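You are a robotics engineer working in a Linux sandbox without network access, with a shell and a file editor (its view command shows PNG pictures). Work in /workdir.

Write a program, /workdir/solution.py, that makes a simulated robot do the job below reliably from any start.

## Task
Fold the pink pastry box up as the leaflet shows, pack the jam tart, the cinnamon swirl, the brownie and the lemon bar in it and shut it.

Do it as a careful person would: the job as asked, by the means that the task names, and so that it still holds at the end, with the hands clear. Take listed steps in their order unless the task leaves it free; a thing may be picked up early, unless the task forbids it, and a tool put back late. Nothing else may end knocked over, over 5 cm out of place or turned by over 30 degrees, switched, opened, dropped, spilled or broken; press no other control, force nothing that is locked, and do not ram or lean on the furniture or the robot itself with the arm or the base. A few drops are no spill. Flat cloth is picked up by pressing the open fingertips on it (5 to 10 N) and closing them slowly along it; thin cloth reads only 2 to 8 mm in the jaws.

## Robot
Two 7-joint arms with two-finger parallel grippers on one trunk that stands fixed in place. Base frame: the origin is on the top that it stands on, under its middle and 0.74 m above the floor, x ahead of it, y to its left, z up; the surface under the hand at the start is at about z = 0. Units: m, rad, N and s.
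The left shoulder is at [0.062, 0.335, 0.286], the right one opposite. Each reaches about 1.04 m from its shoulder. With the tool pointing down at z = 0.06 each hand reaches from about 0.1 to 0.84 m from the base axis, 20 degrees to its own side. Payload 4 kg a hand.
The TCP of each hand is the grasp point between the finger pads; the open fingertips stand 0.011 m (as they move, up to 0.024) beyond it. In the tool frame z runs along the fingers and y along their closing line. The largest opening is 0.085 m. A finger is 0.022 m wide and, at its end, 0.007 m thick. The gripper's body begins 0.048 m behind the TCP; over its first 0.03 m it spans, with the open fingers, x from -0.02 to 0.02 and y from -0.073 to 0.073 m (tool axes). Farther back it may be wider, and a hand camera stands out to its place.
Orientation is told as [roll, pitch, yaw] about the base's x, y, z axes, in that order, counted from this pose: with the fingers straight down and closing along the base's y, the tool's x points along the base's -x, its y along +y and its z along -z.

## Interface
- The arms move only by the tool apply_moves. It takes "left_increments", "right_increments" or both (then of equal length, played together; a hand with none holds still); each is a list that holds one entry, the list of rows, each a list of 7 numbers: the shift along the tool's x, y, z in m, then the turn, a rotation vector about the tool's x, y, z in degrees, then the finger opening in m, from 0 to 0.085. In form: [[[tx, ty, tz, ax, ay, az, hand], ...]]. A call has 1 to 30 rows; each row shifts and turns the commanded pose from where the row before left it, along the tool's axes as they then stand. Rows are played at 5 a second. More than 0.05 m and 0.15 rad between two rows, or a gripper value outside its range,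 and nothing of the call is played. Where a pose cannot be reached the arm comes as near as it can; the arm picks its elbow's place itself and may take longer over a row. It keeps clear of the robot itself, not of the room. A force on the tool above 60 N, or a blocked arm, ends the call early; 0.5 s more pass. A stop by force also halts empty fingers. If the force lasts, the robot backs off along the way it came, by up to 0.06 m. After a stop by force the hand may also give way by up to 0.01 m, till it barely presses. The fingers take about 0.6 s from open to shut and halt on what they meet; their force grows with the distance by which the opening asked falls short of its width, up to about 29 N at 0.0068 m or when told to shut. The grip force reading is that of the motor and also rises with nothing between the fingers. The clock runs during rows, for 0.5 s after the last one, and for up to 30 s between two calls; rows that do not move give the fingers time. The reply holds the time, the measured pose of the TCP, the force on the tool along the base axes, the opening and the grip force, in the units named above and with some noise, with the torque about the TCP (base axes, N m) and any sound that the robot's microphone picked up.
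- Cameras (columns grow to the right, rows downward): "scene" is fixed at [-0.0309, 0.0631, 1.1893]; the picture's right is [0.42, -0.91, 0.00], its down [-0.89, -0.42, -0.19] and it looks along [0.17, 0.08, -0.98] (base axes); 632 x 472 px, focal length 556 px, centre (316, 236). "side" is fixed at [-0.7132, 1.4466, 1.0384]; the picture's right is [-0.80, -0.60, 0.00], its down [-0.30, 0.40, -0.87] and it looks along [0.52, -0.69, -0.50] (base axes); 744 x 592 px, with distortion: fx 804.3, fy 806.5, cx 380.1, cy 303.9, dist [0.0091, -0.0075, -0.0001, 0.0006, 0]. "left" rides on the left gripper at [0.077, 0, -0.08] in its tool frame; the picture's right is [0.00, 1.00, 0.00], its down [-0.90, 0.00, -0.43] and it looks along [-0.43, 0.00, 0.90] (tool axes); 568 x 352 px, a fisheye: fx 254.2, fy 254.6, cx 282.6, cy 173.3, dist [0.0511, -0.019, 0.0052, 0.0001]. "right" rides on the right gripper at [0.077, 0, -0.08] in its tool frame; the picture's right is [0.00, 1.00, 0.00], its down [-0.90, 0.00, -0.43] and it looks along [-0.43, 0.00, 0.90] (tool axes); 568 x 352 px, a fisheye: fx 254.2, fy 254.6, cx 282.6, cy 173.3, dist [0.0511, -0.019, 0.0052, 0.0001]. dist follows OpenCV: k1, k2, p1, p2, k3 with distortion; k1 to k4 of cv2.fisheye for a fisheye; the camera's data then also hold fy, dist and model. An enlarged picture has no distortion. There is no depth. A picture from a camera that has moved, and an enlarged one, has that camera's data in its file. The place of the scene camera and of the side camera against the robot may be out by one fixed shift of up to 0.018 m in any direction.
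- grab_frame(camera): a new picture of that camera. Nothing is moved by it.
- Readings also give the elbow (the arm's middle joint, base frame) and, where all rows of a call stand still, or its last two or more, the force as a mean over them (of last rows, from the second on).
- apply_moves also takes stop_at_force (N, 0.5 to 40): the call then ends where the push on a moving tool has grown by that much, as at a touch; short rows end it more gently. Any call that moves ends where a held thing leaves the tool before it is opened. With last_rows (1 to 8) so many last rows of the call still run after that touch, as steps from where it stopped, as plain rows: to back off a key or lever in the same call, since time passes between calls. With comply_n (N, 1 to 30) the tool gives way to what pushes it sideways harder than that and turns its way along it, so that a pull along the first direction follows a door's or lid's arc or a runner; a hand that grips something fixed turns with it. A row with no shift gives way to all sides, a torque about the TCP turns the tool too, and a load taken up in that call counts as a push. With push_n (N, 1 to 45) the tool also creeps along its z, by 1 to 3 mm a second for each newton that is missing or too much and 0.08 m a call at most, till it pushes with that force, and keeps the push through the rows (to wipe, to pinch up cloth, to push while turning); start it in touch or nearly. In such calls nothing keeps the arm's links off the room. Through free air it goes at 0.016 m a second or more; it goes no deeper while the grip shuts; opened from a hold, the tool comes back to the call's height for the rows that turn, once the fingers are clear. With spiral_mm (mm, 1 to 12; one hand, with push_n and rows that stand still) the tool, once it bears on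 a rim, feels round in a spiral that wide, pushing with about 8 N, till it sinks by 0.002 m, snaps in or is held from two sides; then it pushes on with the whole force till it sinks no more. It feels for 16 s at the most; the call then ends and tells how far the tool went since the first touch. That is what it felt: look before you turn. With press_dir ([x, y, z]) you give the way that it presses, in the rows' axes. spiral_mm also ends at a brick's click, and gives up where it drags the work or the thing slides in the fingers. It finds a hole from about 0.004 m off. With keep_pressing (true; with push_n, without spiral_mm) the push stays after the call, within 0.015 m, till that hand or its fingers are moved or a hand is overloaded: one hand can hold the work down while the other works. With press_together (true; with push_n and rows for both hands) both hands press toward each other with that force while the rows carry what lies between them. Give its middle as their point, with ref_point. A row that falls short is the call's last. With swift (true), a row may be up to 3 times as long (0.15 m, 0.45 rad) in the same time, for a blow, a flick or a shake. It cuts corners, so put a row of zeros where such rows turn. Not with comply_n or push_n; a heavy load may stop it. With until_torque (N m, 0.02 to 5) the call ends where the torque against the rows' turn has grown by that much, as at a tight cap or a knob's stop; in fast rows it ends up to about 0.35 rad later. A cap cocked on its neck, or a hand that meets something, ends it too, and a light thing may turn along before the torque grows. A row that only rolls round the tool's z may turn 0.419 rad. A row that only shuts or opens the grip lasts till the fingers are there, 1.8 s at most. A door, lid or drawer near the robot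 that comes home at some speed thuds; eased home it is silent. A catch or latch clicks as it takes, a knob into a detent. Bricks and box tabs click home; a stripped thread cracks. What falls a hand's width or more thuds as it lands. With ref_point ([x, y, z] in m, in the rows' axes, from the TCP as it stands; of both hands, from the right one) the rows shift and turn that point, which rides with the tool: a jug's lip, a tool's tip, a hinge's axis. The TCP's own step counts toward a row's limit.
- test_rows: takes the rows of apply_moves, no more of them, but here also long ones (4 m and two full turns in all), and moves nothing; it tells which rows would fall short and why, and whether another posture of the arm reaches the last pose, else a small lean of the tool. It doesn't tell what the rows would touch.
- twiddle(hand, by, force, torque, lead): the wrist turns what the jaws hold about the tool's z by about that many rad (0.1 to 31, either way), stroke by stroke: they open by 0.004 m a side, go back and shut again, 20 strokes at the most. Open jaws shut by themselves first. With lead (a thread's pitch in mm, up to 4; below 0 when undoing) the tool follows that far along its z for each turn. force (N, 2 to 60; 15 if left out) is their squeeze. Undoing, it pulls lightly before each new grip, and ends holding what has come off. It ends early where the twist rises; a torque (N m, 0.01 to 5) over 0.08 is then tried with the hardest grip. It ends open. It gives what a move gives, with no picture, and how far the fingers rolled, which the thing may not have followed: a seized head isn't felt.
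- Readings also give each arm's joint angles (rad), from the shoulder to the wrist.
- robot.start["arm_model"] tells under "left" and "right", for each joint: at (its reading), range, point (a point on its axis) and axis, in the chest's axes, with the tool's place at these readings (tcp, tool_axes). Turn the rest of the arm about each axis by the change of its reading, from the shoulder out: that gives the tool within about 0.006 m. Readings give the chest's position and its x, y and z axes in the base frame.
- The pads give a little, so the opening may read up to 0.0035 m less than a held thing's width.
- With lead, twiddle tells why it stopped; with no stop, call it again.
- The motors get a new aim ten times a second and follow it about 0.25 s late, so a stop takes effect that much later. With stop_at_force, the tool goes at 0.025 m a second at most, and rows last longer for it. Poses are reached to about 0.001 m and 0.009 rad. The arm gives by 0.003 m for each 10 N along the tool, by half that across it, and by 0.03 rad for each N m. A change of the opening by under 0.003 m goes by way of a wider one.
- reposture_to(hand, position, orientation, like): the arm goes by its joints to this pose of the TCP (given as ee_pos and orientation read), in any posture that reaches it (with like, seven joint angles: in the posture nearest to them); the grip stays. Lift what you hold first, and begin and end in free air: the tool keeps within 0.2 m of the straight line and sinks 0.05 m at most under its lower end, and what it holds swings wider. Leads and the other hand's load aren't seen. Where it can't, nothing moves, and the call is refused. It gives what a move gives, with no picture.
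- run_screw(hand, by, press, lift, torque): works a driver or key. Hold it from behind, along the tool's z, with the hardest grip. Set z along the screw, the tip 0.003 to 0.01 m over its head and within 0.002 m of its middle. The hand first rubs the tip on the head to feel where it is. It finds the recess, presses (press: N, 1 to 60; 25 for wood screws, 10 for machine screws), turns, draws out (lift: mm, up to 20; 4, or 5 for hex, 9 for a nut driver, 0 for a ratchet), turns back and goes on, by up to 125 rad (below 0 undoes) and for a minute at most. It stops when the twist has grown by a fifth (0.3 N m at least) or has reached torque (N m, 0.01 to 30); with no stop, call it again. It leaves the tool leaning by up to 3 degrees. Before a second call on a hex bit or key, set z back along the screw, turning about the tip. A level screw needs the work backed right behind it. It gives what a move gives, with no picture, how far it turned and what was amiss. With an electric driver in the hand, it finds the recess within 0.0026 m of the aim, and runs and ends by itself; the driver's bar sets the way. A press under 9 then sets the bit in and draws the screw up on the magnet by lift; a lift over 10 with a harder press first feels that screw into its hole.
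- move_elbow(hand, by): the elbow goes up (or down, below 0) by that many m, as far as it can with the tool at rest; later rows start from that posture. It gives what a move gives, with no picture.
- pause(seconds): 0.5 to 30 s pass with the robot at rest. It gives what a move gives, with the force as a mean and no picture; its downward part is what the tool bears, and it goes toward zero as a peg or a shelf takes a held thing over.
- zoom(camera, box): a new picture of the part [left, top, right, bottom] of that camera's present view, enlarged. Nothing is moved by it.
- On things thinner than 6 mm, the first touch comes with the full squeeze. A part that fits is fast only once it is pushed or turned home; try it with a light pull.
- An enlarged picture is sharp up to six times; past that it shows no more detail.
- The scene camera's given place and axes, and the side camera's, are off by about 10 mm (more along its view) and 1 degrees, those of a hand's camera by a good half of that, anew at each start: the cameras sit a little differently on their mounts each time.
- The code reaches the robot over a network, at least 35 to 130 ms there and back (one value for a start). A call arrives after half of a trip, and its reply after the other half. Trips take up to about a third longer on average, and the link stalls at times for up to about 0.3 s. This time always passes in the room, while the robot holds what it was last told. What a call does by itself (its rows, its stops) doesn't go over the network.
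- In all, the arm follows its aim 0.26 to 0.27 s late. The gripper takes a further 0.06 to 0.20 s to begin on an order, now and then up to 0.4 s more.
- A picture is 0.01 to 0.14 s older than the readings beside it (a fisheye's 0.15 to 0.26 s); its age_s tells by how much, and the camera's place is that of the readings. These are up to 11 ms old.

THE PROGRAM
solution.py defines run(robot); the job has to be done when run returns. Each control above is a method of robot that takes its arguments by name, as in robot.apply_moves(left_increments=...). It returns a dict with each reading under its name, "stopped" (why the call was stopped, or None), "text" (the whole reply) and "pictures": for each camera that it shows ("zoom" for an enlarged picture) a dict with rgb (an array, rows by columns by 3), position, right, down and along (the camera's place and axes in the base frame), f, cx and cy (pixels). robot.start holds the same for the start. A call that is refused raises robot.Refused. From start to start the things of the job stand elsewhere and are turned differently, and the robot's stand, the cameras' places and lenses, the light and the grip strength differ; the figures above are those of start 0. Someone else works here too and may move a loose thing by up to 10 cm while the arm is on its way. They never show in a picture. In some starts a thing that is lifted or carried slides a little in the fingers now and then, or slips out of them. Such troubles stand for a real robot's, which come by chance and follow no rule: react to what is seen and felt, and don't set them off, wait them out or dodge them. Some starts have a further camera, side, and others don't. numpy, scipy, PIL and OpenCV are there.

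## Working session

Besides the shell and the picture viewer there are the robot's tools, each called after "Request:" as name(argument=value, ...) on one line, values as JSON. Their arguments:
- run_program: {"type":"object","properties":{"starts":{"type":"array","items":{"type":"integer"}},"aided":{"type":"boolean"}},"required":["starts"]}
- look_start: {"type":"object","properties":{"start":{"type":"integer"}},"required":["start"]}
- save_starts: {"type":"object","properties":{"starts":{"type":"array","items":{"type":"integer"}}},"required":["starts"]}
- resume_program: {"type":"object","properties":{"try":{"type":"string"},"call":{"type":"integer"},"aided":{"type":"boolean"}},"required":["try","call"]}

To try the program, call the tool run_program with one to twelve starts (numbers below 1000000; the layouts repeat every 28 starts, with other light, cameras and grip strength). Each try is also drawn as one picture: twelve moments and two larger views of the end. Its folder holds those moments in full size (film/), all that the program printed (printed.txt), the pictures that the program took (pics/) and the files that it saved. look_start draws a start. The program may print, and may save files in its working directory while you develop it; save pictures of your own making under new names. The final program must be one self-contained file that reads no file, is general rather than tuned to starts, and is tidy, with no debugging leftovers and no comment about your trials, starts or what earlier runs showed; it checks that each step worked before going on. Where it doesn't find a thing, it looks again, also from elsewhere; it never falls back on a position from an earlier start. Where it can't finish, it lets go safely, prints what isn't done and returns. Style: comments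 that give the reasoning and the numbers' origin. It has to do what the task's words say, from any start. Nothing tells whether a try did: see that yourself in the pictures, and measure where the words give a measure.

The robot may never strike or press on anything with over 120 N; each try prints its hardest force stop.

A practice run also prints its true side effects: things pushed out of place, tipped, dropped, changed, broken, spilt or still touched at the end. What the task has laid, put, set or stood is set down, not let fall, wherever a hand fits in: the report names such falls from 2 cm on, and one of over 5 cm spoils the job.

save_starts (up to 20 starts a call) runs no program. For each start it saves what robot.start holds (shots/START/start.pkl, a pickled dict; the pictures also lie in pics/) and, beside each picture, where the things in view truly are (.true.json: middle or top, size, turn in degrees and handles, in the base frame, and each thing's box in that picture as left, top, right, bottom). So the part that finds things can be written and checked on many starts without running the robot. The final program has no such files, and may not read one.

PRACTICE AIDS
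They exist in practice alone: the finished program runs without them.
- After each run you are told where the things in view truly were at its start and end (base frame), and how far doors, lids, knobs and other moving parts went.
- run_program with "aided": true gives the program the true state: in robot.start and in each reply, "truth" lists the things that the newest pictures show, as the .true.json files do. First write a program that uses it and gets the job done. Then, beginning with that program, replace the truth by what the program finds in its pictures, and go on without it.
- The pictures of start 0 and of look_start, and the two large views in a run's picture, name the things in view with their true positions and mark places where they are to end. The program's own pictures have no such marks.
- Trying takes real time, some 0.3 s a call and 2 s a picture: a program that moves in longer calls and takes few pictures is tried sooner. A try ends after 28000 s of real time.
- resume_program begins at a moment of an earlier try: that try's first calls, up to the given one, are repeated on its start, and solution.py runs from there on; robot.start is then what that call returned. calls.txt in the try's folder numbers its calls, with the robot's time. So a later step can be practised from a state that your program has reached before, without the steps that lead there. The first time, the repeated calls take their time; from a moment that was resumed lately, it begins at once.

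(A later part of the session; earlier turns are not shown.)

```bash
cd /workdir && ls && wc -l src/*.py dev/hooks.py dev/mock.py && cat src/a_geo.py src/b_view.py
```

```text
__pycache__
dev
pics
runs
shots
solution.py
src
start0
  199 src/a_geo.py
  240 src/b_view.py
  110 src/c_room.py
  241 src/d_arm.py
  222 src/e_plan.py
  318 src/f_folds.py
  274 src/g_job.py
  222 dev/hooks.py
   78 dev/mock.py
 1904 total
"""Fold the pink pastry box as its leaflet shows, pack four pastries and shut it.

Lengths are in mm and angles in degrees, except where the robot's interface is called.

The box frame has its origin under the middle of the base panel, u to the right and v toward
the lid. Every fold is written in that frame, for a holder hand, which pins the box to the
table, and a worker hand. A planner finds a place on the table where both hands can do the
fold, and the box is slid there first. The hand cameras measure the box before and after
every fold.
"""
import collections
import contextlib
import itertools

import cv2
import numpy as np
from scipy import ndimage
from scipy.sparse import coo_matrix
from scipy.sparse.csgraph import dijkstra
from scipy.spatial.transform import Rotation


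class Trouble(Exception):
    """Something went other than planned; the step in hand may be tried again."""


class GiveUp(Exception):
    """The job cannot be finished."""


# ---------------------------------------------------------------------------- geometry

UP = np.array([0.0, 0.0, 1.0])


def rotation(vector):
    """Matrices for rotation vectors given in degrees; any leading dimensions."""
    vector = np.asarray(vector, float)
    flat = Rotation.from_rotvec(np.radians(vector.reshape(-1, 3))).as_matrix()
    return flat.reshape(vector.shape + (3,))


def heading(angle):
    """Unit vectors in the plane."""
    angle = np.radians(angle)
    return np.stack([np.cos(angle), np.sin(angle)], -1)


def bearing(vector):
    vector = np.asarray(vector)
    return np.degrees(np.arctan2(vector[..., 1], vector[..., 0]))


def wrap(angle):
    return (angle + 180) % 360 - 180


def length(vector):
    return np.linalg.norm(vector, axis=-1)


def turned(points, angle):
    """Points (x, y, ...) turned about the vertical; further columns are kept."""
    points = np.asarray(points, float)
    c, s = np.cos(np.radians(angle)), np.sin(np.radians(angle))
    x, y = points[..., 0], points[..., 1]
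    out = np.empty(np.broadcast(x, c).shape + points.shape[-1:])
    out[...] = points
    out[..., 0], out[..., 1] = c * x - s * y, s * x + c * y
    return out


def placed(points, place):
    """Points of a frame that stands at place = (x, y, yaw), told in the base frame."""
    place = np.asarray(place, float)
    out = turned(points, place[..., 2])
    out[..., :2] += place[..., :2]
    return out


def local(points, place):
    """The inverse of placed, for one place."""
    out = np.array(points, float)
    out[..., :2] -= place[:2]
    return turned(out, -place[2])


def rectangle(width, depth):
    return np.array([[-1, -1], [1, -1], [1, 1], [-1, 1]]) * [width / 2, depth / 2]


def along_outline(corners, spacing):
    """Evenly spaced points on the sides of a polygon, with the number of each one's side."""
    points, sides = [], []
    for side, (a, b) in enumerate(zip(corners, np.roll(corners, -1, 0))):
        count = max(1, int(length(b - a) / spacing))
        points.append(a + np.outer((np.arange(count) + 0.5) / count, b - a))
        sides += [side] * count
    return np.vstack(points), np.array(sides)


# ---------------------------------------------------------------------------- the box

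CARD = 1.7
WALL = 54.0


def mirrored(corners):
    return [(-u, v) for u, v in corners]


def symmetric(right_half):
    """A panel from the corners of its right half; its first side is the crease."""
    return mirrored(right_half[:1]) + right_half + mirrored(right_half[:0:-1])


# The die cut, measured in rectified close-ups of the flat blank: name -> (the panel that it
# hangs on, its corners). Each outline begins with the crease. An angle of 0 is flat, 90 is
# the leaflet's finished fold. Parents come before their children. The base's own angle is its
# tilt about the back crease, for the tray rears up when the lid is pressed to the table.
SIDE = [(81, -64.5), (81, 64.5), (135, 64.5), (135, -64.5)]
BACK_EAR = [(83, 64.5), (135, 64.5), (135, 102), (125, 122.5), (83, 122.5)]
FRONT_EAR = [(u, -v) for u, v in BACK_EAR]
WING = [(77.6, 126), (77.6, 243), (123, 225), (123, 177), (117, 155), (101, 135)]
PANELS = {
    "base": (None, symmetric([(81, 67), (81, -67)])),
    "right side": ("base", SIDE),
    "left side": ("base", mirrored(SIDE)),
    "right front ear": ("right side", FRONT_EAR),
    "left front ear": ("left side", mirrored(FRONT_EAR)),
    "front wall": ("base", symmetric([(81, -67), (81, -121)])),
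    "wall top": ("front wall", symmetric([(79, -121), (79, -126)])),
    "inner wall": ("wall top", symmetric([(79, -126), (77.5, -179.5)])),
    "right back ear": ("right side", BACK_EAR),
    "left back ear": ("left side", mirrored(BACK_EAR)),
    "back wall": ("base", symmetric([(81, 67), (81, 121)])),
    "lid": ("back wall", symmetric([(77.6, 121), (77.6, 248)])),
    "right wing": ("lid", WING),
    "left wing": ("lid", mirrored(WING)),
    "flap": ("lid", symmetric([(75, 248), (61, 294)])),
}
NAMES = list(PANELS)
INDEX = {name: i for i, name in enumerate(NAMES)}


class Panel:
    """One flat piece of the blank, with sample points along its border."""

    def __init__(self, name):
        parent, corners = PANELS[name]
        self.parent = INDEX.get(parent)
        self.corners = np.array([(u, v, CARD / 2) for u, v in corners])
        middle = self.corners.mean(0)
        sides = np.roll(self.corners, -1, 0) - self.corners
        sides /= length(sides)[:, None]
        normals = np.cross(sides, UP)
        self.normals = normals * np.sign(((self.corners - middle) * normals).sum(1))[:, None]
        # The axis is signed so that a positive angle lifts the panel off the table.
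        self.axis = np.cross(UP, self.normals[0])
        self.border, side = along_outline(self.corners, 6)
        self.outward, self.tangent = self.normals[side], sides[side]
        self.cut = side > 0

    def covers(self, points, inset):
        return (((points[..., None, :] - self.corners) * self.normals).sum(-1) < -inset).all(-1)


PIECES = [Panel(name) for name in NAMES]
for piece, other in itertools.permutations(PIECES, 2):
    piece.cut &= ~other.covers(piece.border + 0.5 * piece.outward, 0)
OWNER = np.concatenate([np.full(len(p.border), i) for i, p in enumerate(PIECES)])
BORDER, OUTWARD, TANGENT, CUT = (np.concatenate([getattr(p, key) for p in PIECES])
                                 for key in ("border", "outward", "tangent", "cut"))


def panel_frames(place, angles):
    """Rotation and shift that take each panel from the flat pattern to where it is."""
    turns = rotation([p.axis * a for p, a in zip(PIECES, angles)])
    table, frames = (rotation(UP * place[2]), np.array([place[0], place[1], 0.0])), []
    for piece, turn in zip(PIECES, turns):
        spin, shift = table if piece.parent is None else frames[piece.parent]
        frames.append((spin @ turn, shift + spin @ (piece.corners[0] - turn @ piece.corners[0])))
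    return tuple(np.array(part) for part in zip(*frames))


def border_points(place, angles):
    spins, shifts = panel_frames(place, angles)
    return np.einsum("nij,nj->ni", spins[OWNER], BORDER) + shifts[OWNER]


def first_hit(frames, eye, rays):
    """How far along each ray from eye the card is met, in ray lengths; inf where it is not."""
    nearest = np.full(len(rays), np.inf)
    for piece, spin, shift in zip(PIECES, *frames):
        start, way = (eye - shift) @ spin, rays @ spin
        reach = (CARD / 2 - start[2]) / np.where(abs(way[:, 2]) < 1e-9, 1e-9, way[:, 2])
        hit = (reach > 0) & piece.covers(start + reach[:, None] * way, -0.3)
        nearest[hit] = np.minimum(nearest, reach)[hit]
    return nearest


# ---------------------------------------------------------------------------- pictures

def ramp(value, low, high):
    return np.clip((value - low) / (high - low), 0, 1)


class View:
    """A picture with its camera and with maps of the colours that matter."""

    # The table's wood as log(red / green) and log(blue / green) under white light. It fills
    # much of every picture, so it serves as the grey card that takes out the colour cast.
    WOOD = np.array([0.235, -0.33])

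    def __init__(self, picture, mount=None):
        self.picture = picture
        self.mount = np.zeros(6) if mount is None else mount
        logs = np.log(np.asarray(picture["rgb"], np.float32)[..., :3] + 4)
        red, blue = logs[..., 0] - logs[..., 1], logs[..., 2] - logs[..., 1]
        light = logs.mean(-1)
        woody = (abs(red - self.WOOD[0]) < 0.15) & (abs(blue - self.WOOD[1]) < 0.17) & (light > 3.7)
        cast, self.level = np.zeros(2), 4.6
        if woody.mean() > 0.03:
            cast = np.array([np.median(red[woody]), np.median(blue[woody])]) - self.WOOD
            self.level = np.median(light[woody])
        self.red, self.blue = red - np.float32(cast[0]), blue - np.float32(cast[1])
        self.light = light - np.float32(self.level)
        # Hues of nearly black pixels (the grippers, the lens's corners) are noise.
        lit = self.lit = ramp(self.light, -1.1, -0.8)
        # red + blue is about 0 for wood and greys, 0.2 for glaring and 0.4 for plain pink.
        self.pink = ramp(self.red + self.blue, 0.03, 0.28) * ramp(self.blue, -0.12, -0.02) * lit
        self.wood = (ramp(self.red - self.blue, 0.3, 0.42) * ramp(self.red + self.blue, 0.16, 0.08)
                     * ramp(self.red, 0.08, 0.15) * ramp(self.blue, -0.62, -0.52) * lit)
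        self.slate = ramp(self.red, 0.12, 0.06) * ramp(abs(self.blue), 0.25, 0.15) * ramp(self.light, 0.1, -0.1) * lit

    def pastry_colours(self):
        """Maps of each pastry's telling colour, and of anything that may be part of a pastry."""
        red, blue, light = self.red, self.blue, self.light
        colours = {
            "lemon bar": ramp(blue, -0.7, -0.9) * ramp(red, 0.36, 0.28),
            "jam tart": ramp(red, 0.5, 0.75) * ramp(blue, -0.4, -0.25),
            "cinnamon swirl": ramp(red, 0.29, 0.34) * ramp(red, 0.7, 0.6) * ramp(blue, -0.38, -0.46),
            "brownie": (ramp(red, 0.14, 0.2) * ramp(red, 0.5, 0.42) * ramp(light, -0.25, -0.38)
                        * ramp(blue, -0.33, -0.25) * ramp(blue, 0.02, -0.05)),
        }
        colours["any"] = np.maximum(ramp(red, 0.06, 0.18) * (1 - self.pink), colours["jam tart"])
        return colours

    def pose(self, mount=None):
        """The camera's place and axes (rows), corrected by how it sits on its mount."""
        mount = self.mount if mount is None else mount
        axes = np.array([self.picture[key] for key in ("right", "down", "along")], float)
        return 1000 * np.asarray(self.picture["position"]) + mount[:3] @ axes, rotation(mount[3:]) @ axes

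    def pixel(self, points, mount=None):
        """Array column and row of base frame points; far outside for points out of view."""
        eye, axes = self.pose(mount)
        x, y, z = np.moveaxis((points - eye) @ axes.T, -1, 0)
        lens = self.picture
        off = np.hypot(x, y) + 1e-9
        angle = np.arctan2(off, z)
        k = np.append(lens.get("dist", []), np.zeros(5))
        if lens.get("model") == "fisheye":
            radius, seen = angle * np.polyval([k[3], k[2], k[1], k[0], 1], angle ** 2), angle < 1.08
        else:
            slope = np.tan(np.minimum(angle, 1))
            radius, seen = slope * np.polyval([k[4], k[1], k[0], 1], slope ** 2), angle < 0.8
        spot = np.stack([lens["cx"] - 0.5 + lens["f"] * radius * x / off,
                         lens["cy"] - 0.5 + lens.get("fy", lens["f"]) * radius * y / off], -1)
        return np.where(seen[..., None], spot, -1e3)

    def inside(self, spots, border=0):
        rows, columns = self.pink.shape
        return ((spots > border) & (spots < np.array([columns, rows]) - 1 - border)).all(-1)

    @staticmethod
    def sample(image, spots):
        return ndimage.map_coordinates(image, [spots[..., 1], spots[..., 0]], order=1)


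class Map:
    """A grid of square cells on a level plane; rows run along x and columns along y."""

    def __init__(self, low, high, cell):
        self.low, self.cell = np.array(low, float), cell
        axes = [np.arange(a, b, cell) for a, b in zip(low, high)]
        self.xy = np.stack(np.meshgrid(*axes, indexing="ij"), -1)

    def spots(self, view, height):
        return view.pixel(np.dstack([self.xy, np.full(self.xy.shape[:2], height)]))

    def drawn(self, polygons):
        image = np.zeros(self.xy.shape[:2], np.uint8)
        for corners in polygons:
            cells = (corners[:, :2] - self.low) / self.cell
            cv2.fillPoly(image, [np.round(16 * cells[:, ::-1]).astype(np.int32)], 1, shift=4)
        return image.astype(np.float32)

    def match(self, polygons, yaws, within, around, rim):
        """Best place (x, y, yaw) of a shape, and its two mean scores there: that of the image
        within, taken inside the shape, and of the image around, on a rim outside it."""
        half = self.cell * np.ceil((max(length(p[:, :2]).max() for p in polygons) + rim) / self.cell)
        stamp = Map((-half, -half), (half + self.cell / 2,) * 2, self.cell)
        best = (-np.inf,)
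        for yaw in yaws:
            shape = stamp.drawn([turned(p, yaw) for p in polygons])
            ring = (ndimage.distance_transform_edt(shape == 0) * self.cell <= rim) - shape
            scores = [cv2.filter2D(image.astype(np.float32), -1, mask / mask.sum(),
                                   borderType=cv2.BORDER_CONSTANT)
                      for image, mask in ((within, shape), (around, ring))]
            total = scores[0] + scores[1]
            at = np.unravel_index(total.argmax(), total.shape)
            if total[at] > best[0]:
                best = (total[at], np.append(self.xy[at], yaw), scores[0][at], scores[1][at])
        return best[1:]


class Tracker:
    """Kalman filter over the box's place, its fold angles and the two hand cameras' mounts.

    The card's cut edges show where pink ends: against the table, or at the grey corrugation
    of the edge itself. Since the blank's size is known, a few pictures from different hand
    poses also tell how the cameras sit, which the brief gives only to some 6 mm and 0.6 deg.
    """

    PLACE, FOLDS = slice(0, 3), slice(3, 3 + len(NAMES))
    MOUNT = {"left": slice(FOLDS.stop, FOLDS.stop + 6), "right": slice(FOLDS.stop + 6, FOLDS.stop + 12)}

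    def __init__(self):
        self.state = np.zeros(self.MOUNT["right"].stop)
        self.cover = np.diag(np.square([10, 10, 3] + [0.01] * len(NAMES) + [6, 6, 8, 0.7, 0.7, 0.7] * 2))

    @property
    def place(self):
        return self.state[self.PLACE].copy()

    @property
    def angles(self):
        return self.state[self.FOLDS].copy()

    def angle(self, name):
        return self.angles[INDEX[name]]

    def mount(self, side):
        """A live window on the state, so that pictures taken earlier profit as it improves."""
        return self.state[self.MOUNT[side]]

    def _reset(self, index, value, spread):
        self.state[index] = value
        self.cover[index, :] = self.cover[:, index] = 0
        self.cover[index, index] = spread ** 2

    def expect_place(self, place, spread):
        for index, sigma in enumerate((spread, spread, spread / 2)):
            self._reset(index, place[index], sigma)

    def expect_angle(self, name, angle, spread):
        self._reset(self.FOLDS.start + INDEX[name], angle, spread)

    def _spots(self, view, side, state, chosen, face):
        spins, shifts = panel_frames(state[self.PLACE], state[self.FOLDS])
        owner = OWNER[chosen]
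        points = np.einsum("nij,nj->ni", spins[owner], BORDER[chosen] + face[:, None] * UP)
        return view.pixel(points + shifts[owner], state[self.MOUNT[side]])

    def _edges(self, view, side, state):
        """The border samples that should show as an end of pink: their numbers, the face of the
        card that is turned to the camera, their pixels and outward normals in the picture."""
        mount = state[self.MOUNT[side]]
        frames = panel_frames(state[self.PLACE], state[self.FOLDS])
        spins, eye = frames[0][OWNER], view.pose(mount)[0]
        points, outward, tangent = (np.einsum("nij,nj->ni", spins, v) for v in (BORDER, OUTWARD, TANGENT))
        points += frames[1][OWNER]
        face = np.sign(((eye - points) * spins[:, :, 2]).sum(1)) * CARD / 2
        points += face[:, None] * spins[:, :, 2]
        rays = points - eye
        across = np.cross(rays, tangent)
        across *= (np.sign((across * outward).sum(1)) / (length(across) + 1e-9))[:, None]
        # About 3 pixels to either side, the model must show card within, and nothing nearer.
        aside = across * length(rays)[:, None] * 3 / view.picture["f"]
        within, beyond = (first_hit(frames, eye, rays + s * aside) for s in (-1, 1))
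        clear = first_hit(frames, eye, rays) > 1 - 4 / length(rays)
        spots = view.pixel(points, mount)
        good = (clear & (abs(within - 1) < 0.08) & view.inside(spots, 6)
                & np.where(CUT, beyond > 1 + 6 / length(rays), np.isinf(beyond)))
        normals = view.pixel(points + aside / 3, mount) - spots
        chosen = np.flatnonzero(good)
        return chosen, face[chosen], spots[chosen], (normals / (length(normals)[:, None] + 1e-9))[chosen]

    @staticmethod
    def _falls(view, spots, normals, reach):
        """Offset and strength of the clearest fall in pinkness near each spot."""
        steps = np.arange(-reach - 1.5, reach + 1.51, 0.5)
        lines = spots[:, None] + steps[:, None] * normals[:, None]
        sideways = normals[:, None, ::-1] * [1, -1]
        profile = sum(view.sample(view.pink, lines + s * sideways) for s in (-1.5, 0, 1.5)) / 3
        fall = profile[:, :-4] - profile[:, 4:]
        steps = steps[2:-2]
        peak = (fall * (1 - 0.3 * abs(steps) / reach))[:, 1:-1].argmax(1) + 1
        before, top, after = (fall[np.arange(len(fall)), peak + k] for k in (-1, 0, 1))
        shift = np.clip((after - before) / (2 * np.maximum(2 * top - before - after, 1e-3)), -1, 1)
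        # A hand in front of the card also ends the pink, but with black.
        beyond = view.sample(view.light, spots + (steps[peak] + 3)[:, None] * normals)
        return steps[peak] + 0.5 * shift, top * (beyond > -1.0)

    def fit(self, view, side, reaches=(7, 4, 2.5, 2)):
        """Take in one picture. Returns the share of the expected edges that were found where the
        model now has them, and leaves the estimate alone if that is too little to trust."""
        state, found, share = self.state.copy(), np.zeros(0, bool), 0.0
        prior = np.linalg.inv(self.cover)
        for reach in reaches:
            chosen, face, spots, normals = self._edges(view, side, state)
            if len(chosen) < 30:
                return 0.0
            offset, strength = self._falls(view, spots, normals, reach)
            slopes = np.zeros((len(chosen), len(state) + 1))
            for index in np.r_[:self.FOLDS.stop, self.MOUNT[side]]:
                moved = state.copy()
                moved[index] += 0.05
                slopes[:, index] = ((self._spots(view, side, moved, chosen, face) - spots) * normals).sum(1) / 0.05
            slopes[abs(slopes) > 100] = 0
            slopes[:, -1] = 1   # blur moves all edges outward alike, by a fraction of a pixel
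            step = np.zeros(len(state) + 1)
            for scale in (reach / 2, reach / 3, max(reach / 5, 0.6)):
                miss = offset - slopes @ step
                # Neighbouring samples err together, so each counts as if good to 1.5 pixels.
                weight = ramp(strength, 0.15, 0.4) / (1 + (miss / scale) ** 2) ** 2 / 1.5 ** 2
                known = slopes.T @ (weight[:, None] * slopes) + np.diag(np.append(0 * state, 4))
                known[:-1, :-1] += prior
                pull = slopes.T @ (weight * offset) + np.append(prior @ (self.state - state), 0)
                step = np.linalg.solve(known, pull)
            state += step[:-1]
            found = (strength > 0.2) & (abs(offset - slopes @ step) < 1)
            share = found.sum() / max(1, (view.sample(view.light, spots) > -0.9).sum())
        if found.sum() < 25 or share < 0.35:
            return 0.0
        self.state[:] = state
        self.cover = np.linalg.inv(known)[:-1, :-1]
        return share
```

```bash
cd /workdir && cat src/c_room.py src/d_arm.py
```

```text
# ---------------------------------------------------------------------------- the room

SLATE = rectangle(170, 190)
SLATE_TOP = 8.0
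PASTRY_HEIGHT = 18.0
SHOULDERS = {"left": np.array([62.0, 335, 286]), "right": np.array([62.0, -335, 286])}


class Room:
    """Whatever stands on or by the table: for each kind, its height and a map of the distance
    to its footprint. A place counts as taken until a picture has shown bare table there."""

    GRID = Map((-300, -1000), (900, 1000), 5)
    CLUTTER_HEIGHT = 270   # the leaflet's stand is the tallest loose thing
    ROBOT = ("mast", "mast foot", "arm feet")   # flat card slides under these

    def __init__(self):
        xy = self.GRID.xy
        feet = np.min([length(xy - shoulder[:2]) for shoulder in SHOULDERS.values()], 0)
        self.obstacles = {
            "mast": (length(xy) - 25, np.inf),
            "mast foot": (length(xy - [10, 0]) - 60, 90),
            "arm feet": (feet - 55, 300),
            "clutter": (np.full(xy.shape[:2], -50.0), self.CLUTTER_HEIGHT),
        }
        self.slate = None

    def _distances(self, taken):
        return self.GRID.cell * (ndimage.distance_transform_edt(~taken) - ndimage.distance_transform_edt(taken))

    def learn(self, views, card):
        """Map the table from survey pictures; card lists the outlines of the blank's panels."""
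        grid = self.GRID
        spots = [grid.spots(view, 0) for view in views]
        bare = np.max([ndimage.uniform_filter(v.sample(v.wood, s), 3) for v, s in zip(views, spots)], 0) > 0.6
        grey = np.max([v.sample(v.slate, s) for v, s in zip(views, spots)], 0) * ~bare
        blank = ndimage.binary_dilation(grid.drawn(card), iterations=2)
        parts = ndimage.label(ndimage.binary_opening(bare, iterations=2) | blank)[0]
        free = parts == np.bincount(parts[blank]).argmax()
        corners = cv2.boxPoints(cv2.minAreaRect(grid.xy[free].astype(np.float32)))
        grey *= grid.drawn([corners])   # the floor is grey too
        slate, within, around = grid.match([SLATE], np.arange(0, 180, 3), (grey - (bare | blank)) / 2, free, 25)
        if within < 0.1 or around < 0.5:
            raise Trouble("the slate is not in sight")
        self.move_slate(slate)
        free |= self.obstacles["slate"][0] < 20
        # The table stands against a wall, which is taken to rise from its far edge.
        a, b = sorted(corners[np.argsort(corners[:, 0])[2:]], key=lambda corner: corner[1])
        self.obstacles["wall"] = ((grid.xy - a) @ heading(bearing(b - a) + 90), np.inf)
        self.obstacles["near edge"] = (grid.xy[..., 0] - np.sort(corners[:, 0])[1], CARD)
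        # The robot hides the strip that it stands on, and has entries of its own.
        free |= (grid.xy[..., 0] < 90) | (self.obstacles["arm feet"][0] < 50)
        taken = ndimage.binary_opening(~free, iterations=2)
        self.obstacles["clutter"] = (self._distances(taken), self.CLUTTER_HEIGHT)

    def move_slate(self, place):
        self.slate = place
        taken = self.GRID.drawn([placed(SLATE, place)]) > 0
        self.obstacles["slate"] = (self._distances(taken), SLATE_TOP + PASTRY_HEIGHT)

    def gaps(self, points):
        """For each kind of obstacle, how far the points are from it; below 0 inside."""
        cells = np.round((points[..., :2] - self.GRID.low) / self.GRID.cell).astype(int)
        cells = np.ravel_multi_index(np.moveaxis(cells, -1, 0), self.GRID.xy.shape[:2], mode="clip")
        for kind, (distances, height) in self.obstacles.items():
            aside, above = distances.ravel()[cells], np.maximum(points[..., 2] - height, 0)
            yield kind, np.where(above > 0, np.hypot(np.maximum(aside, 0), above), aside)


class Pastry:
    """A pastry's shape and looks, and its slot in the box.

    The outline's x is the way that the hand faces, so the jaws close across its width. The
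    four slots were laid out to leave the most room between pastries, walls and opening
    fingers when they are filled in order, and to keep clear of the flap that tucks in at the
    front. Each slot faces so that a hand that leans back leans away from the walls.
    """

    def __init__(self, name, size, slot):
        self.name, self.slot, self.width = name, slot, size[-1]
        self.round = len(size) == 1
        self.outline = self.width / 2 * heading(np.arange(0, 360, 15)) if self.round else rectangle(*size)
        self.place, self.foot, self.packed = None, SLATE_TOP, False

    def locate(self, views, centre, radius, foot, cell=1.0):
        """Seek it within radius of centre, standing at the height foot. Seen at half its height,
        its top and its bottom stick out alike to either side, whatever the view."""
        grid = Map(centre[:2] - radius - 45, centre[:2] + radius + 45, cell)
        own, cake, seen = 0, 0, 0
        for view in views:
            spots = grid.spots(view, foot + PASTRY_HEIGHT / 2)
            colours = view.pastry_colours()
            weight = view.sample(view.lit, spots)
            own = own + weight * view.sample(colours[self.name], spots)
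            cake = cake + weight * view.sample(colours["any"], spots)
            seen = seen + weight
        own, cake = own / (seen + 0.05), cake / (seen + 0.05)
        yaws = [0] if self.round else np.arange(0, 180, 3 * cell)
        place, within, around = grid.match([self.outline], yaws, own + cake, -cake, 8)
        found = within > 1.0 and within + around > 0.6
        if found:
            self.place, self.foot = place, foot
        return found


def order_of_packing():
    return [Pastry("brownie", (50, 40), (-43, -12, -15)), Pastry("lemon bar", (54, 34), (15, -15, -15)),
            Pastry("cinnamon swirl", (50,), (-25, 34, 100)), Pastry("jam tart", (51,), (34, 29, 43))]


# ---------------------------------------------------------------------------- the arms

# A hand's pose is six numbers: the TCP; the way it faces, which is away from its camera; how
# far it leans back, toward the camera; and the opening of its fingers.
X, Y, Z, YAW, LEAN, GRIP = range(6)
FINGER_HALF_WIDTH = 11.0
UPPER_ARM, FOREARM, WRIST_TO_TCP = 421.0, 314.0, 310.0   # from the robot's arm model

# The hand as balls, from its outline in pictures: x, y and z in the tool frame, the radius, and
# how far y grows with the opening.
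HAND_BALLS = np.array(
    [(0, side * y, z, radius, side * share) for side in (1, -1) for y, z, radius, share in
     ((2, 11, 13, 0.5), (16, -21, 16, 0.35), (30, -41, 18, 0.3), (44, -63, 19, 0.14), (26, -85, 22, 0))]
    + [(x, y, z, radius, 0) for x, y, z, radius in
       ((-32, 0, -102, 25), (77, 0, -99, 24), (50, 22, -151, 31), (50, -22, -151, 31), (0, 0, -130, 41),
        (0, 0, -170, 41), (0, 0, -210, 42), (0, 0, -250, 46), (0, 0, -WRIST_TO_TCP, 58))])
HAND = slice(0, len(HAND_BALLS))
LINKS = slice(len(HAND_BALLS), None)
RADII = np.concatenate([HAND_BALLS[:, 3], [52, 52, 62, 58, 58, 58]])


def overhang(grip):
    """How far the fingertips stand beyond the TCP: they swing on an arc, from 24 shut to 11."""
    return 24 - 53 * (1 - np.sqrt(1 - (np.maximum(grip / 2 - 5, 0) / 57) ** 2))


def tool_axes(poses):
    """The tool's x, y and z as the columns of a matrix."""
    (c, s), (upright, tilt) = (np.moveaxis(heading(poses[..., k]), -1, 0) for k in (YAW, LEAN))
    rows = [(-c * upright, -s, c * tilt), (-s * upright, c, s * tilt), (-tilt, 0 * c, -upright)]
    return np.stack([np.stack(row, -1) for row in rows], -2)


def fingertip(point, face, lean=0, grip=0, ahead=0):
    """The pose that has the fingers' end at point, or a spot so far ahead of its middle."""
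    pose = np.array([*point, face, lean, grip], float)
    pose[:3] -= tool_axes(pose) @ (-ahead, 0, overhang(grip))
    return pose


def front_edge(point, face, lean=0):
    return fingertip(point, face, lean, ahead=FINGER_HALF_WIDTH)


def changed(poses, index, value):
    poses = np.array(poses, float)
    poses[..., index] = value
    return poses


def in_base(poses, place):
    """Poses told in the box frame, for a box that stands at place."""
    out = placed(poses, place)
    out[..., YAW] += np.asarray(place)[..., 2]
    return out


def flipped(poses):
    """The same fingers in the same place, with the camera on their other side."""
    return np.asarray(poses) * [1, 1, 1, 1, -1, 1] + [0, 0, 0, 180, 0, 0]


def hand_balls(poses):
    centres = HAND_BALLS[:, :3] + (poses[..., GRIP, None] * HAND_BALLS[:, 4])[..., None] * [0, 1, 0]
    return poses[..., None, :3] + centres @ np.swapaxes(tool_axes(poses), -1, -2)


def gap_between(balls, others, part=slice(None)):
    """The least gap between a part of one arm and the other; the links may be left out of both."""
    radii = RADII[:balls.shape[-2]]
    apart = length(balls[..., part, None, :] - others[..., None, :, :])
    return (apart - radii[part, None] - radii).min((-2, -1))


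class Link:
    """The robot, with its latest readings and a count of the clicks that it has heard."""

    def __init__(self, robot):
        self.robot, self.readings, self.clicks = robot, robot.start, 0

    def call(self, control, **arguments):
        try:
            reply = getattr(self.robot, control)(**arguments)
        except self.robot.Refused as refusal:
            raise Trouble(f"{control} was refused: {refusal}") from refusal
        if "left_ee_pos" in reply:
            self.readings = reply
        self.clicks += str(reply.get("heard", "")).count("click")
        return reply

    def wait(self, seconds):
        self.call("pause", seconds=seconds)


class Arm:
    """One arm. Its yaw is kept unwrapped, because the last joint cannot go all the way round."""

    def __init__(self, link, side):
        self.link, self.side, self.shoulder = link, side, SHOULDERS[side]
        self.pose = np.append(1000 * self.read("ee_pos"), [0, 0, min(85, 1000 * self.read("gripper_width"))])
        roll = np.degrees(self.read("joint angles")[6]) * (1 if side == "right" else -1)
        self.pose[YAW] = bearing(self.pose[:3] - self.shoulder) + 180 + roll
        self.sync()

    def read(self, key):
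        return np.array(self.link.readings[f"{self.side}_{key}"], float)

    def sync(self):
        """Take the measured pose for the commanded one. Rows are relative, so the two drift
        apart through stops and pushes; in free air and at rest this makes rows exact again."""
        angles = self.read("orientation")
        self.axes = Rotation.from_euler("xyz", angles).as_matrix() * [-1, 1, -1]
        yaw = self.pose[YAW] + wrap(np.degrees(angles[2]) - self.pose[YAW])
        self.pose = np.array([*1000 * self.read("ee_pos"), yaw, -np.degrees(angles[1]), self.pose[GRIP]])

    def tip(self, ahead=0):
        """Where the fingers' end is, as measured."""
        return 1000 * self.read("ee_pos") + self.axes @ (-ahead, 0, overhang(self.pose[GRIP]))

    def jaws(self):
        return 1000 * float(self.read("gripper_width"))

    # -- the arm's shape and limits

    def to_wrist(self, poses):
        return poses[..., :3] - WRIST_TO_TCP * tool_axes(poses)[..., 2] - self.shoulder

    def roll(self, poses):
        """The yaw counted from the arm's own direction; the last joint spans 5 to 355 of it."""
        return poses[..., YAW] - bearing(self.to_wrist(poses))

    def wound(self, poses):
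        """A run of poses, turned by as many full turns as bring its first into the joint's range."""
        poses = np.array(poses, float)
        poses[..., YAW] -= 360 * np.floor(self.roll(poses[..., :1, :]) / 360)
        return poses

    def balls(self, poses, elbow=None):
        """Centres of the balls that cover hand and arm; the elbow as high as it goes, if not given."""
        hand = hand_balls(poses)
        wrist = hand[..., -1, :]
        if elbow is None:
            span = length(wrist - self.shoulder)[..., None]
            way = (wrist - self.shoulder) / span
            along = np.minimum((span ** 2 + UPPER_ARM ** 2 - FOREARM ** 2) / (2 * span), UPPER_ARM)
            upward = UP - way * way[..., 2:]
            upward /= length(upward)[..., None]
            elbow = self.shoulder + along * way + np.sqrt(UPPER_ARM ** 2 - along ** 2) * upward
        links = [wrist + t * (elbow - wrist) for t in (0.35, 0.67, 1)]
        links += [elbow + t * (self.shoulder - elbow) for t in (0.22, 0.44, 0.66)]
        return np.concatenate([hand, np.stack(links, -2)], -2)

    def present_balls(self):
        return self.balls(self.pose, 1000 * self.read("elbow"))

    def slack(self, poses, room, over_slate=False):
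        """What is left, in mm or degrees, of reach, of roll and of the gap to the room. The
        elbow's stops keep the wrist 245 to 735 from the shoulder. The robot steers its links
        round its own body, so for that only the hand is tested."""
        span, roll, balls = length(self.to_wrist(poses)), self.roll(poses), self.balls(poses)
        gaps = [(gap - RADII)[..., slice(None) if kind in ("wall", "clutter") else HAND].min(-1)
                for kind, gap in room.gaps(balls) if not (over_slate and kind == "slate")]
        return np.stack([np.minimum(span - 252, 722 - span), np.minimum(roll - 15, 345 - roll),
                         np.min(gaps, 0) - 5], -1)

    # -- moving

    def rows(self, poses):
        rows, place, axes = [], self.pose[:3], self.axes
        for pose, after in zip(poses, tool_axes(np.array(poses))):
            turn = np.degrees(Rotation.from_matrix(axes.T @ after).as_rotvec())
            rows.append([*((pose[:3] - place) @ axes / 1000).tolist(), *turn.tolist(), float(pose[GRIP]) / 1000])
            place, axes = pose[:3], after
        return {f"{self.side}_increments": [rows]}

    def line(self, poses, step):
        """Rows' worth of poses along straight lines through poses, each turned the short way."""
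        path = [self.pose]
        for pose in poses:
            start, move = path[-1], pose - path[-1]
            move[YAW] = wrap(move[YAW])
            count = int(np.ceil(max(length(move[:3]) / step, length(move[3:5]) / 7.5, 1e-6)))
            path += [start + move * k / count for k in range(1, count + 1)]
        return path[1:]

    def play(self, path, push=None, **options):
        """Play one pose a row, pushing with the force vector push. False if a force stopped it."""
        for first in range(0, len(path), 30):
            part = path[first:first + 30]
            if push is not None:
                options.update(push_n=float(length(push)), press_dir=(push @ self.axes / length(push)).tolist())
            reply = self.link.call("apply_moves", **self.rows(part), **options)
            self.pose, self.axes = np.array(part[-1]), tool_axes(part[-1])
            short = "out of reach" in reply["text"]
            if short or reply["stopped"] or push is not None:
                self.pose[YAW] = part[len(part) // 2][YAW]
                self.sync()
            if short:
                raise Trouble(f"the {self.side} arm fell short")
            if reply["stopped"]:
                return False
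        return True

    def go(self, *poses, step=48, guard=None, settle=False):
        """Move through poses. With guard, a push of so many newtons is taken for a mishap."""
        path = self.line(poses, step)
        path += path[-1:] * (2 if settle else 0)
        if not self.play(path, **({"stop_at_force": guard} if guard else {})):
            raise Trouble(f"the {self.side} hand met something")
        if settle:
            self.sync()

    def feel(self, shift, force):
        """Creep along shift, at 10 mm a second; True if the hand was stopped by force."""
        return not self.play(self.line([self.pose + np.append(shift, [0, 0, 0])], 2), stop_at_force=force)

    def touch_down(self, height):
        """Land the fingertip on a surface at about that height. So light a threshold is now and
        then tripped by noise; a real obstacle trips it again in the same place."""
        for _ in range(5):
            self.feel(UP * (height - 4 - self.tip()[2]), 3)
            lowest = min(self.tip(side * FINGER_HALF_WIDTH)[2] for side in (-1, 1))
            if lowest < height + 1:
                return
        if lowest > height + 3:
            raise Trouble(f"the {self.side} hand landed on something")

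    def press(self, force, keep=False):
        if not self.play([self.pose] * 6, push=-force * UP, **({"keep_pressing": True} if keep else {})):
            raise Trouble(f"the {self.side} hand was overloaded")

    def set_jaws(self, grip):
        self.play([changed(self.pose, GRIP, grip)])

    def rise(self, height):
        """Go straight up. Leaving card that both fingers touched stops the call once."""
        goal = changed(self.pose, Z, max(height, self.pose[Z]))
        self.play(self.line([goal], 48))
        self.go(goal, settle=True)
```

```bash
cd /workdir && cat src/e_plan.py
```

```text
# ---------------------------------------------------------------------------- planning

HOVER = 150.0   # TCP height from which a hand clears the box's walls and its camera sees the box
HIGH = 380.0    # TCP height from which a hand clears the leaflet

# An option is one way to do something, in the box frame: an arm and its poses; the runs of poses,
# each with a cost, that the other arm may keep step with; the fold angles that the card passes through;
# a cost of its own; and whatever its maker needs to recognise it.
Option = collections.namedtuple("Option", "arm poses holds angles cost tag")


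def strain(slack, comfort):
    """A cost that is 0 with comfort to spare, grows as the slack is used up, then is infinite."""
    cost = np.where(slack < 0, np.inf, 200 * np.maximum(0, 1 - slack / comfort) ** 2)
    return cost.sum(-1)


def cheapest_ways(free, weight, steps, start, ring=False):
    """Dijkstra's search over the free cells of a grid, which are numbered in their order. steps
    has the cost of a step along each axis; with ring, the last axis joins up. Returns each
    cell's cost from start, and its predecessor."""
    number = np.where(free, free.cumsum().reshape(free.shape) - 1, -1)
    number = np.pad(number, [(0, 1)] * (free.ndim - 1) + [(0, 0 if ring else 1)], constant_values=-1)
    edges = []
    for move in itertools.product((-1, 0, 1), repeat=free.ndim):
        beside = np.roll(number, move, range(free.ndim))
        pairs = (number >= 0) & (beside >= 0) & (0 < np.count_nonzero(move) <= 2)
        edges.append((number[pairs], beside[pairs], weight[beside[pairs]] * length(np.multiply(move, steps))))
    sources, targets, costs = (np.concatenate(column) for column in zip(*edges))
    graph = coo_matrix((costs, (sources, targets)), (len(weight),) * 2).tocsr()
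    return dijkstra(graph, indices=start, return_predecessors=True)


def way_to(cell, before):
    way = [cell]
    while before[way[0]] >= 0:
        way.insert(0, before[way[0]])
    return way


def wall_grip(u, v, face):
    # At this height the pads hold the wall's upper 30 mm, and the tips stay above the pastries.
    return np.array([u, v, 47, face, 0, 30.0])


class Planner:
    """Finds routes for the hands, and places and routes for the box."""

    COMFORT = np.array([70, 35, 35])   # of reach, roll and gap, as in Arm.slack
    STEPS = np.array([20, 20, 10])     # of the grid of box places
    TRIP = 100                         # the cost of moving the box at all

    def __init__(self, room, box, arms):
        self.room, self.box, self.arms = room, box, arms
        self.failed = []

    def other(self, arm):
        return self.arms[1 - self.arms.index(arm)]

    def hand_route(self, arm, goal):
        """Poses that lead to goal clear of the room and the other arm, or None. The way is sought
        on a grid of place, height and roll, never lower than its ends, and then pulled straight.
        Near its ends it may be as tight as they are."""
        start, goal, still = arm.pose, arm.wound([goal])[0], self.other(arm).present_balls()

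        def slack(poses):
            apart = gap_between(arm.balls(poses), still) - 25
            return np.concatenate([arm.slack(poses, self.room) - [10, 0, 10], apart[..., None]], -1)

        tight = np.minimum(slack(np.array([start, goal])) - 4, 0)

        def clear(a, b):
            poses = np.linspace(a, b, 3 + int(length((b - a)[:4]) / 15))
            near = ramp(length(poses[:, None, :4] - [start[:4], goal[:4]]), 200, 60)
            return (slack(poses) >= (near[..., None] * tight).min(1)).all()

        route = [start, goal]
        if not clear(start, goal):
            low = min(start[Z], goal[Z], HIGH)
            axes = (np.arange(120, 541, 35), np.arange(-680, 681, 40), (low, (low + HIGH) / 2, HIGH),
                    np.arange(30, 331, 25), [0], [goal[GRIP]])
            nodes = np.stack(np.meshgrid(*axes, indexing="ij"), -1)[..., 0, 0, :].astype(float)
            nodes[..., YAW] += bearing(nodes[..., :3] - arm.shoulder)
            free = np.array([(slack(part) > 8).all(-1) for part in nodes])
            nodes = nodes[free]
            ends = [next((i for i in length(nodes[:, :4] - end[:4]).argsort()[:60] if clear(end, nodes[i])), None)
                    for end in (start, goal)]
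            if None in ends:
                return None
            cost, before = cheapest_ways(free, np.ones(len(nodes)), (1, 1, 2, 1), ends[0])
            if np.isinf(cost[ends[1]]):
                return None
            rest, route = [*nodes[way_to(ends[1], before)], goal], [start]
            while rest:
                skip = next((k for k in range(len(rest) - 1, 0, -1) if clear(route[-1], rest[k])), 0)
                route.append(rest[skip])
                rest = rest[skip + 1:]
        # No stretch may turn by half a turn, or the hand would take it the other way.
        return np.vstack([np.linspace(a, b, 2 + int(abs(b - a)[YAW] / 150))[1:] for a, b in zip(route, route[1:])])

    def grips(self):
        """The ways to take hold of the box by a wall that stands."""
        walls = [(sign * 81.5, 0, 90) for sign, name in ((1, "right side"), (-1, "left side"))
                 if self.box.angle(name) > 60]
        if self.box.angle("inner wall") > 80:
            walls.append((0, -64.5, 0))
        return [(arm, wall_grip(u, v, face + turn)) for arm in self.arms for u, v, face in walls for turn in (0, 180)]

    def slack(self, arm, poses, places):
        """An arm's least slack over a run of poses of the box frame, for each place of the box."""
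        return arm.slack(arm.wound(in_base(poses, places[:, None])), self.room).min(1)

    def intrusion(self, places, margin, angles, under_robot=True):
        """For each place and each kind of obstacle, how much of the card comes within margin."""
        outline = border_points((0, 0, 0), angles)[CUT][::3]
        counts = outline[:, 2] > (4 if under_robot else -np.inf)
        parts = [[(np.maximum(margin - gap, 0) * (counts if kind in Room.ROBOT else 1)).sum(-1)
                  for kind, gap in self.room.gaps(placed(outline, part[:, None]))]
                 for part in np.array_split(places, len(places) // 3000 + 1)]
        return np.hstack(parts).T

    def box_routes(self):
        """The places that the box can be slid to, the cost of getting there, and each one's
        predecessor. A flat blank cannot be gripped, and so not turned. A box that starts on or
        under something may move, but only so that it is never deeper in."""
        here, angles, grips = self.box.place, self.box.angles, self.grips()
        axes = [np.arange(np.ceil((low - at) / step), (high - at) / step)
                for low, high, at, step in zip((60, -520), (540, 520), here, self.STEPS)]
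        axes = [np.union1d(axis, [0]) for axis in axes] + [np.arange(36 if grips else 1)]
        cells = np.stack(np.meshgrid(*axes, indexing="ij"), -1)
        places, start = here + cells * self.STEPS, (cells == 0).all(-1)
        depth = self.intrusion(places.reshape(-1, 3), 10, angles)
        free = (depth <= 1.1 * depth[start.ravel()]).all(1).reshape(start.shape)
        if grips:
            free[free] = np.any([(self.slack(arm, grip[None], places[free]) > 10).all(-1) for arm, grip in grips], 0)
        free |= start
        weight = 1 + self.intrusion(places[free], 20, angles, under_robot=False).sum(1) ** 0.5 / 8
        cost, before = cheapest_ways(free, weight, (2, 2, 2.5), start[free].argmax(), ring=bool(grips))
        return places[free], np.where(cost > 0, cost + self.TRIP, np.inf), before

    def best_at(self, options, places, trip, spare):
        """The cheapest way, among options and places: cost, option, run of holds, place's number."""
        for place in self.failed:
            trip = trip + 300 * ((length((places - place)[:, :2]) < 50) & (abs(wrap(places[:, 2] - place[2])) < 25))
        best = (np.inf,)
        for option in options:
            cost, other = trip + option.cost, self.other(option.arm)
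            live = np.flatnonzero(cost < best[0])
            # The places are tried in batches, cheapest first, as long as one may still win.
            for batch in np.array_split(live[cost[live].argsort()], len(live) // 400 + 1):
                batch = batch[cost[batch] < best[0]]
                cost[batch] += strain(self.slack(option.arm, option.poses, places[batch]) - spare, self.COMFORT)
                cost[batch] += np.where(self.intrusion(places[batch], 4 + spare, option.angles).any(1), np.inf, 0)
                for extra, hold in option.holds:
                    batch = batch[cost[batch] < best[0]]
                    total = cost[batch] + extra
                    if hold is not None:
                        total += strain(self.slack(other, np.unique(hold, axis=0), places[batch]) - spare, self.COMFORT)
                        # The fold has seen to the gap between the hands; here the links count.
                        live = total < best[0]
                        a, b = (arm.balls(in_base(poses, places[batch[live], None]))
                                for arm, poses in ((option.arm, option.poses), (other, hold)))
                        apart = np.minimum(gap_between(a, b, LINKS), gap_between(b, a, LINKS)).min(1, keepdims=True)
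                        total[live] += strain(apart - spare, 45)
                    if total.min(initial=np.inf) < best[0]:
                        best = (total.min(), option, hold, batch[total.argmin()])
        return best

    def choose(self, options):
        """The best option, its run of holds, and the box's route: one place if it can stay."""
        here = self.box.place[None]
        stay = self.best_at(options, here, np.zeros(1), 0)
        if stay[0] < self.TRIP:
            return *stay[1:3], here
        places, trip, before = self.box_routes()
        trip += 3 * self.intrusion(places, 25, self.box.angles, under_robot=False).sum(1) ** 0.5
        # A new place must be roomier than the present one need be, for the box never lands just so.
        move = self.best_at(options, places, np.where(trip < stay[0], trip, np.inf), 6)
        if np.isinf(min(stay[0], move[0])):
            raise Trouble("there is no place on the table where the arms can do it")
        if stay[0] <= move[0]:
            return *stay[1:3], here
        route = places[way_to(move[3], before)]
        route[:, 2] = route[0, 2] + np.append(0, np.cumsum(wrap(np.diff(route[:, 2]))))
        return *move[1:3], route

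    def leg(self, route):
        """The grip that takes the box farthest along a route: arm, poses of the hand, places."""
        def reach(grip):
            arm, pose = grip
            slack = arm.slack(arm.wound(in_base(pose, route)), self.room)
            count = np.append((slack > 0).all(-1), False).argmin()
            return count, -strain(slack[:count], self.COMFORT).max(initial=0)

        arm, pose = max(self.grips(), key=reach)
        count = reach((arm, pose))[0]
        if count < 2:
            raise Trouble("no hand can take the box along its route")
        return arm, pose, route[:count]

    def stroke(self, route):
        """How to drag the flat blank along the start of a route: arm, two poses, and whether the
        slate lies on the card. The finger pulls in line with what resists, so as not to turn it."""
        here = route[0]
        card = border_points(here, self.box.angles)
        under = dict(self.room.gaps(card))["slate"] < 5
        shift = (route[min(len(route) - 1, 2 if under.any() else 6)] - here)[:2]
        across = heading(bearing(shift) + 90)
        resisting = card[under if under.any() else CUT, :2].mean(0)
        options = []
        for arm, u, v, face in itertools.product(self.arms, (-50, 0, 50), range(-40, 221, 20), range(0, 360, 60)):
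            pose = in_base(fingertip((u, v, CARD), face), here)
            # The finger slips on the card for about a fifth of its way.
            poses = arm.wound([pose, pose + np.append(1.2 * shift, np.zeros(4))])
            offline = abs((pose[:2] - resisting) @ across) * (4 if under.any() else 1)
            options.append((strain(arm.slack(poses, self.room).min(0), self.COMFORT) + offline + abs(u) / 5, arm, poses))
        cost, arm, poses = min(options, key=lambda option: option[0])
        if np.isinf(cost):
            raise Trouble("no hand reaches the blank")
        return arm, poses, under.any()
```

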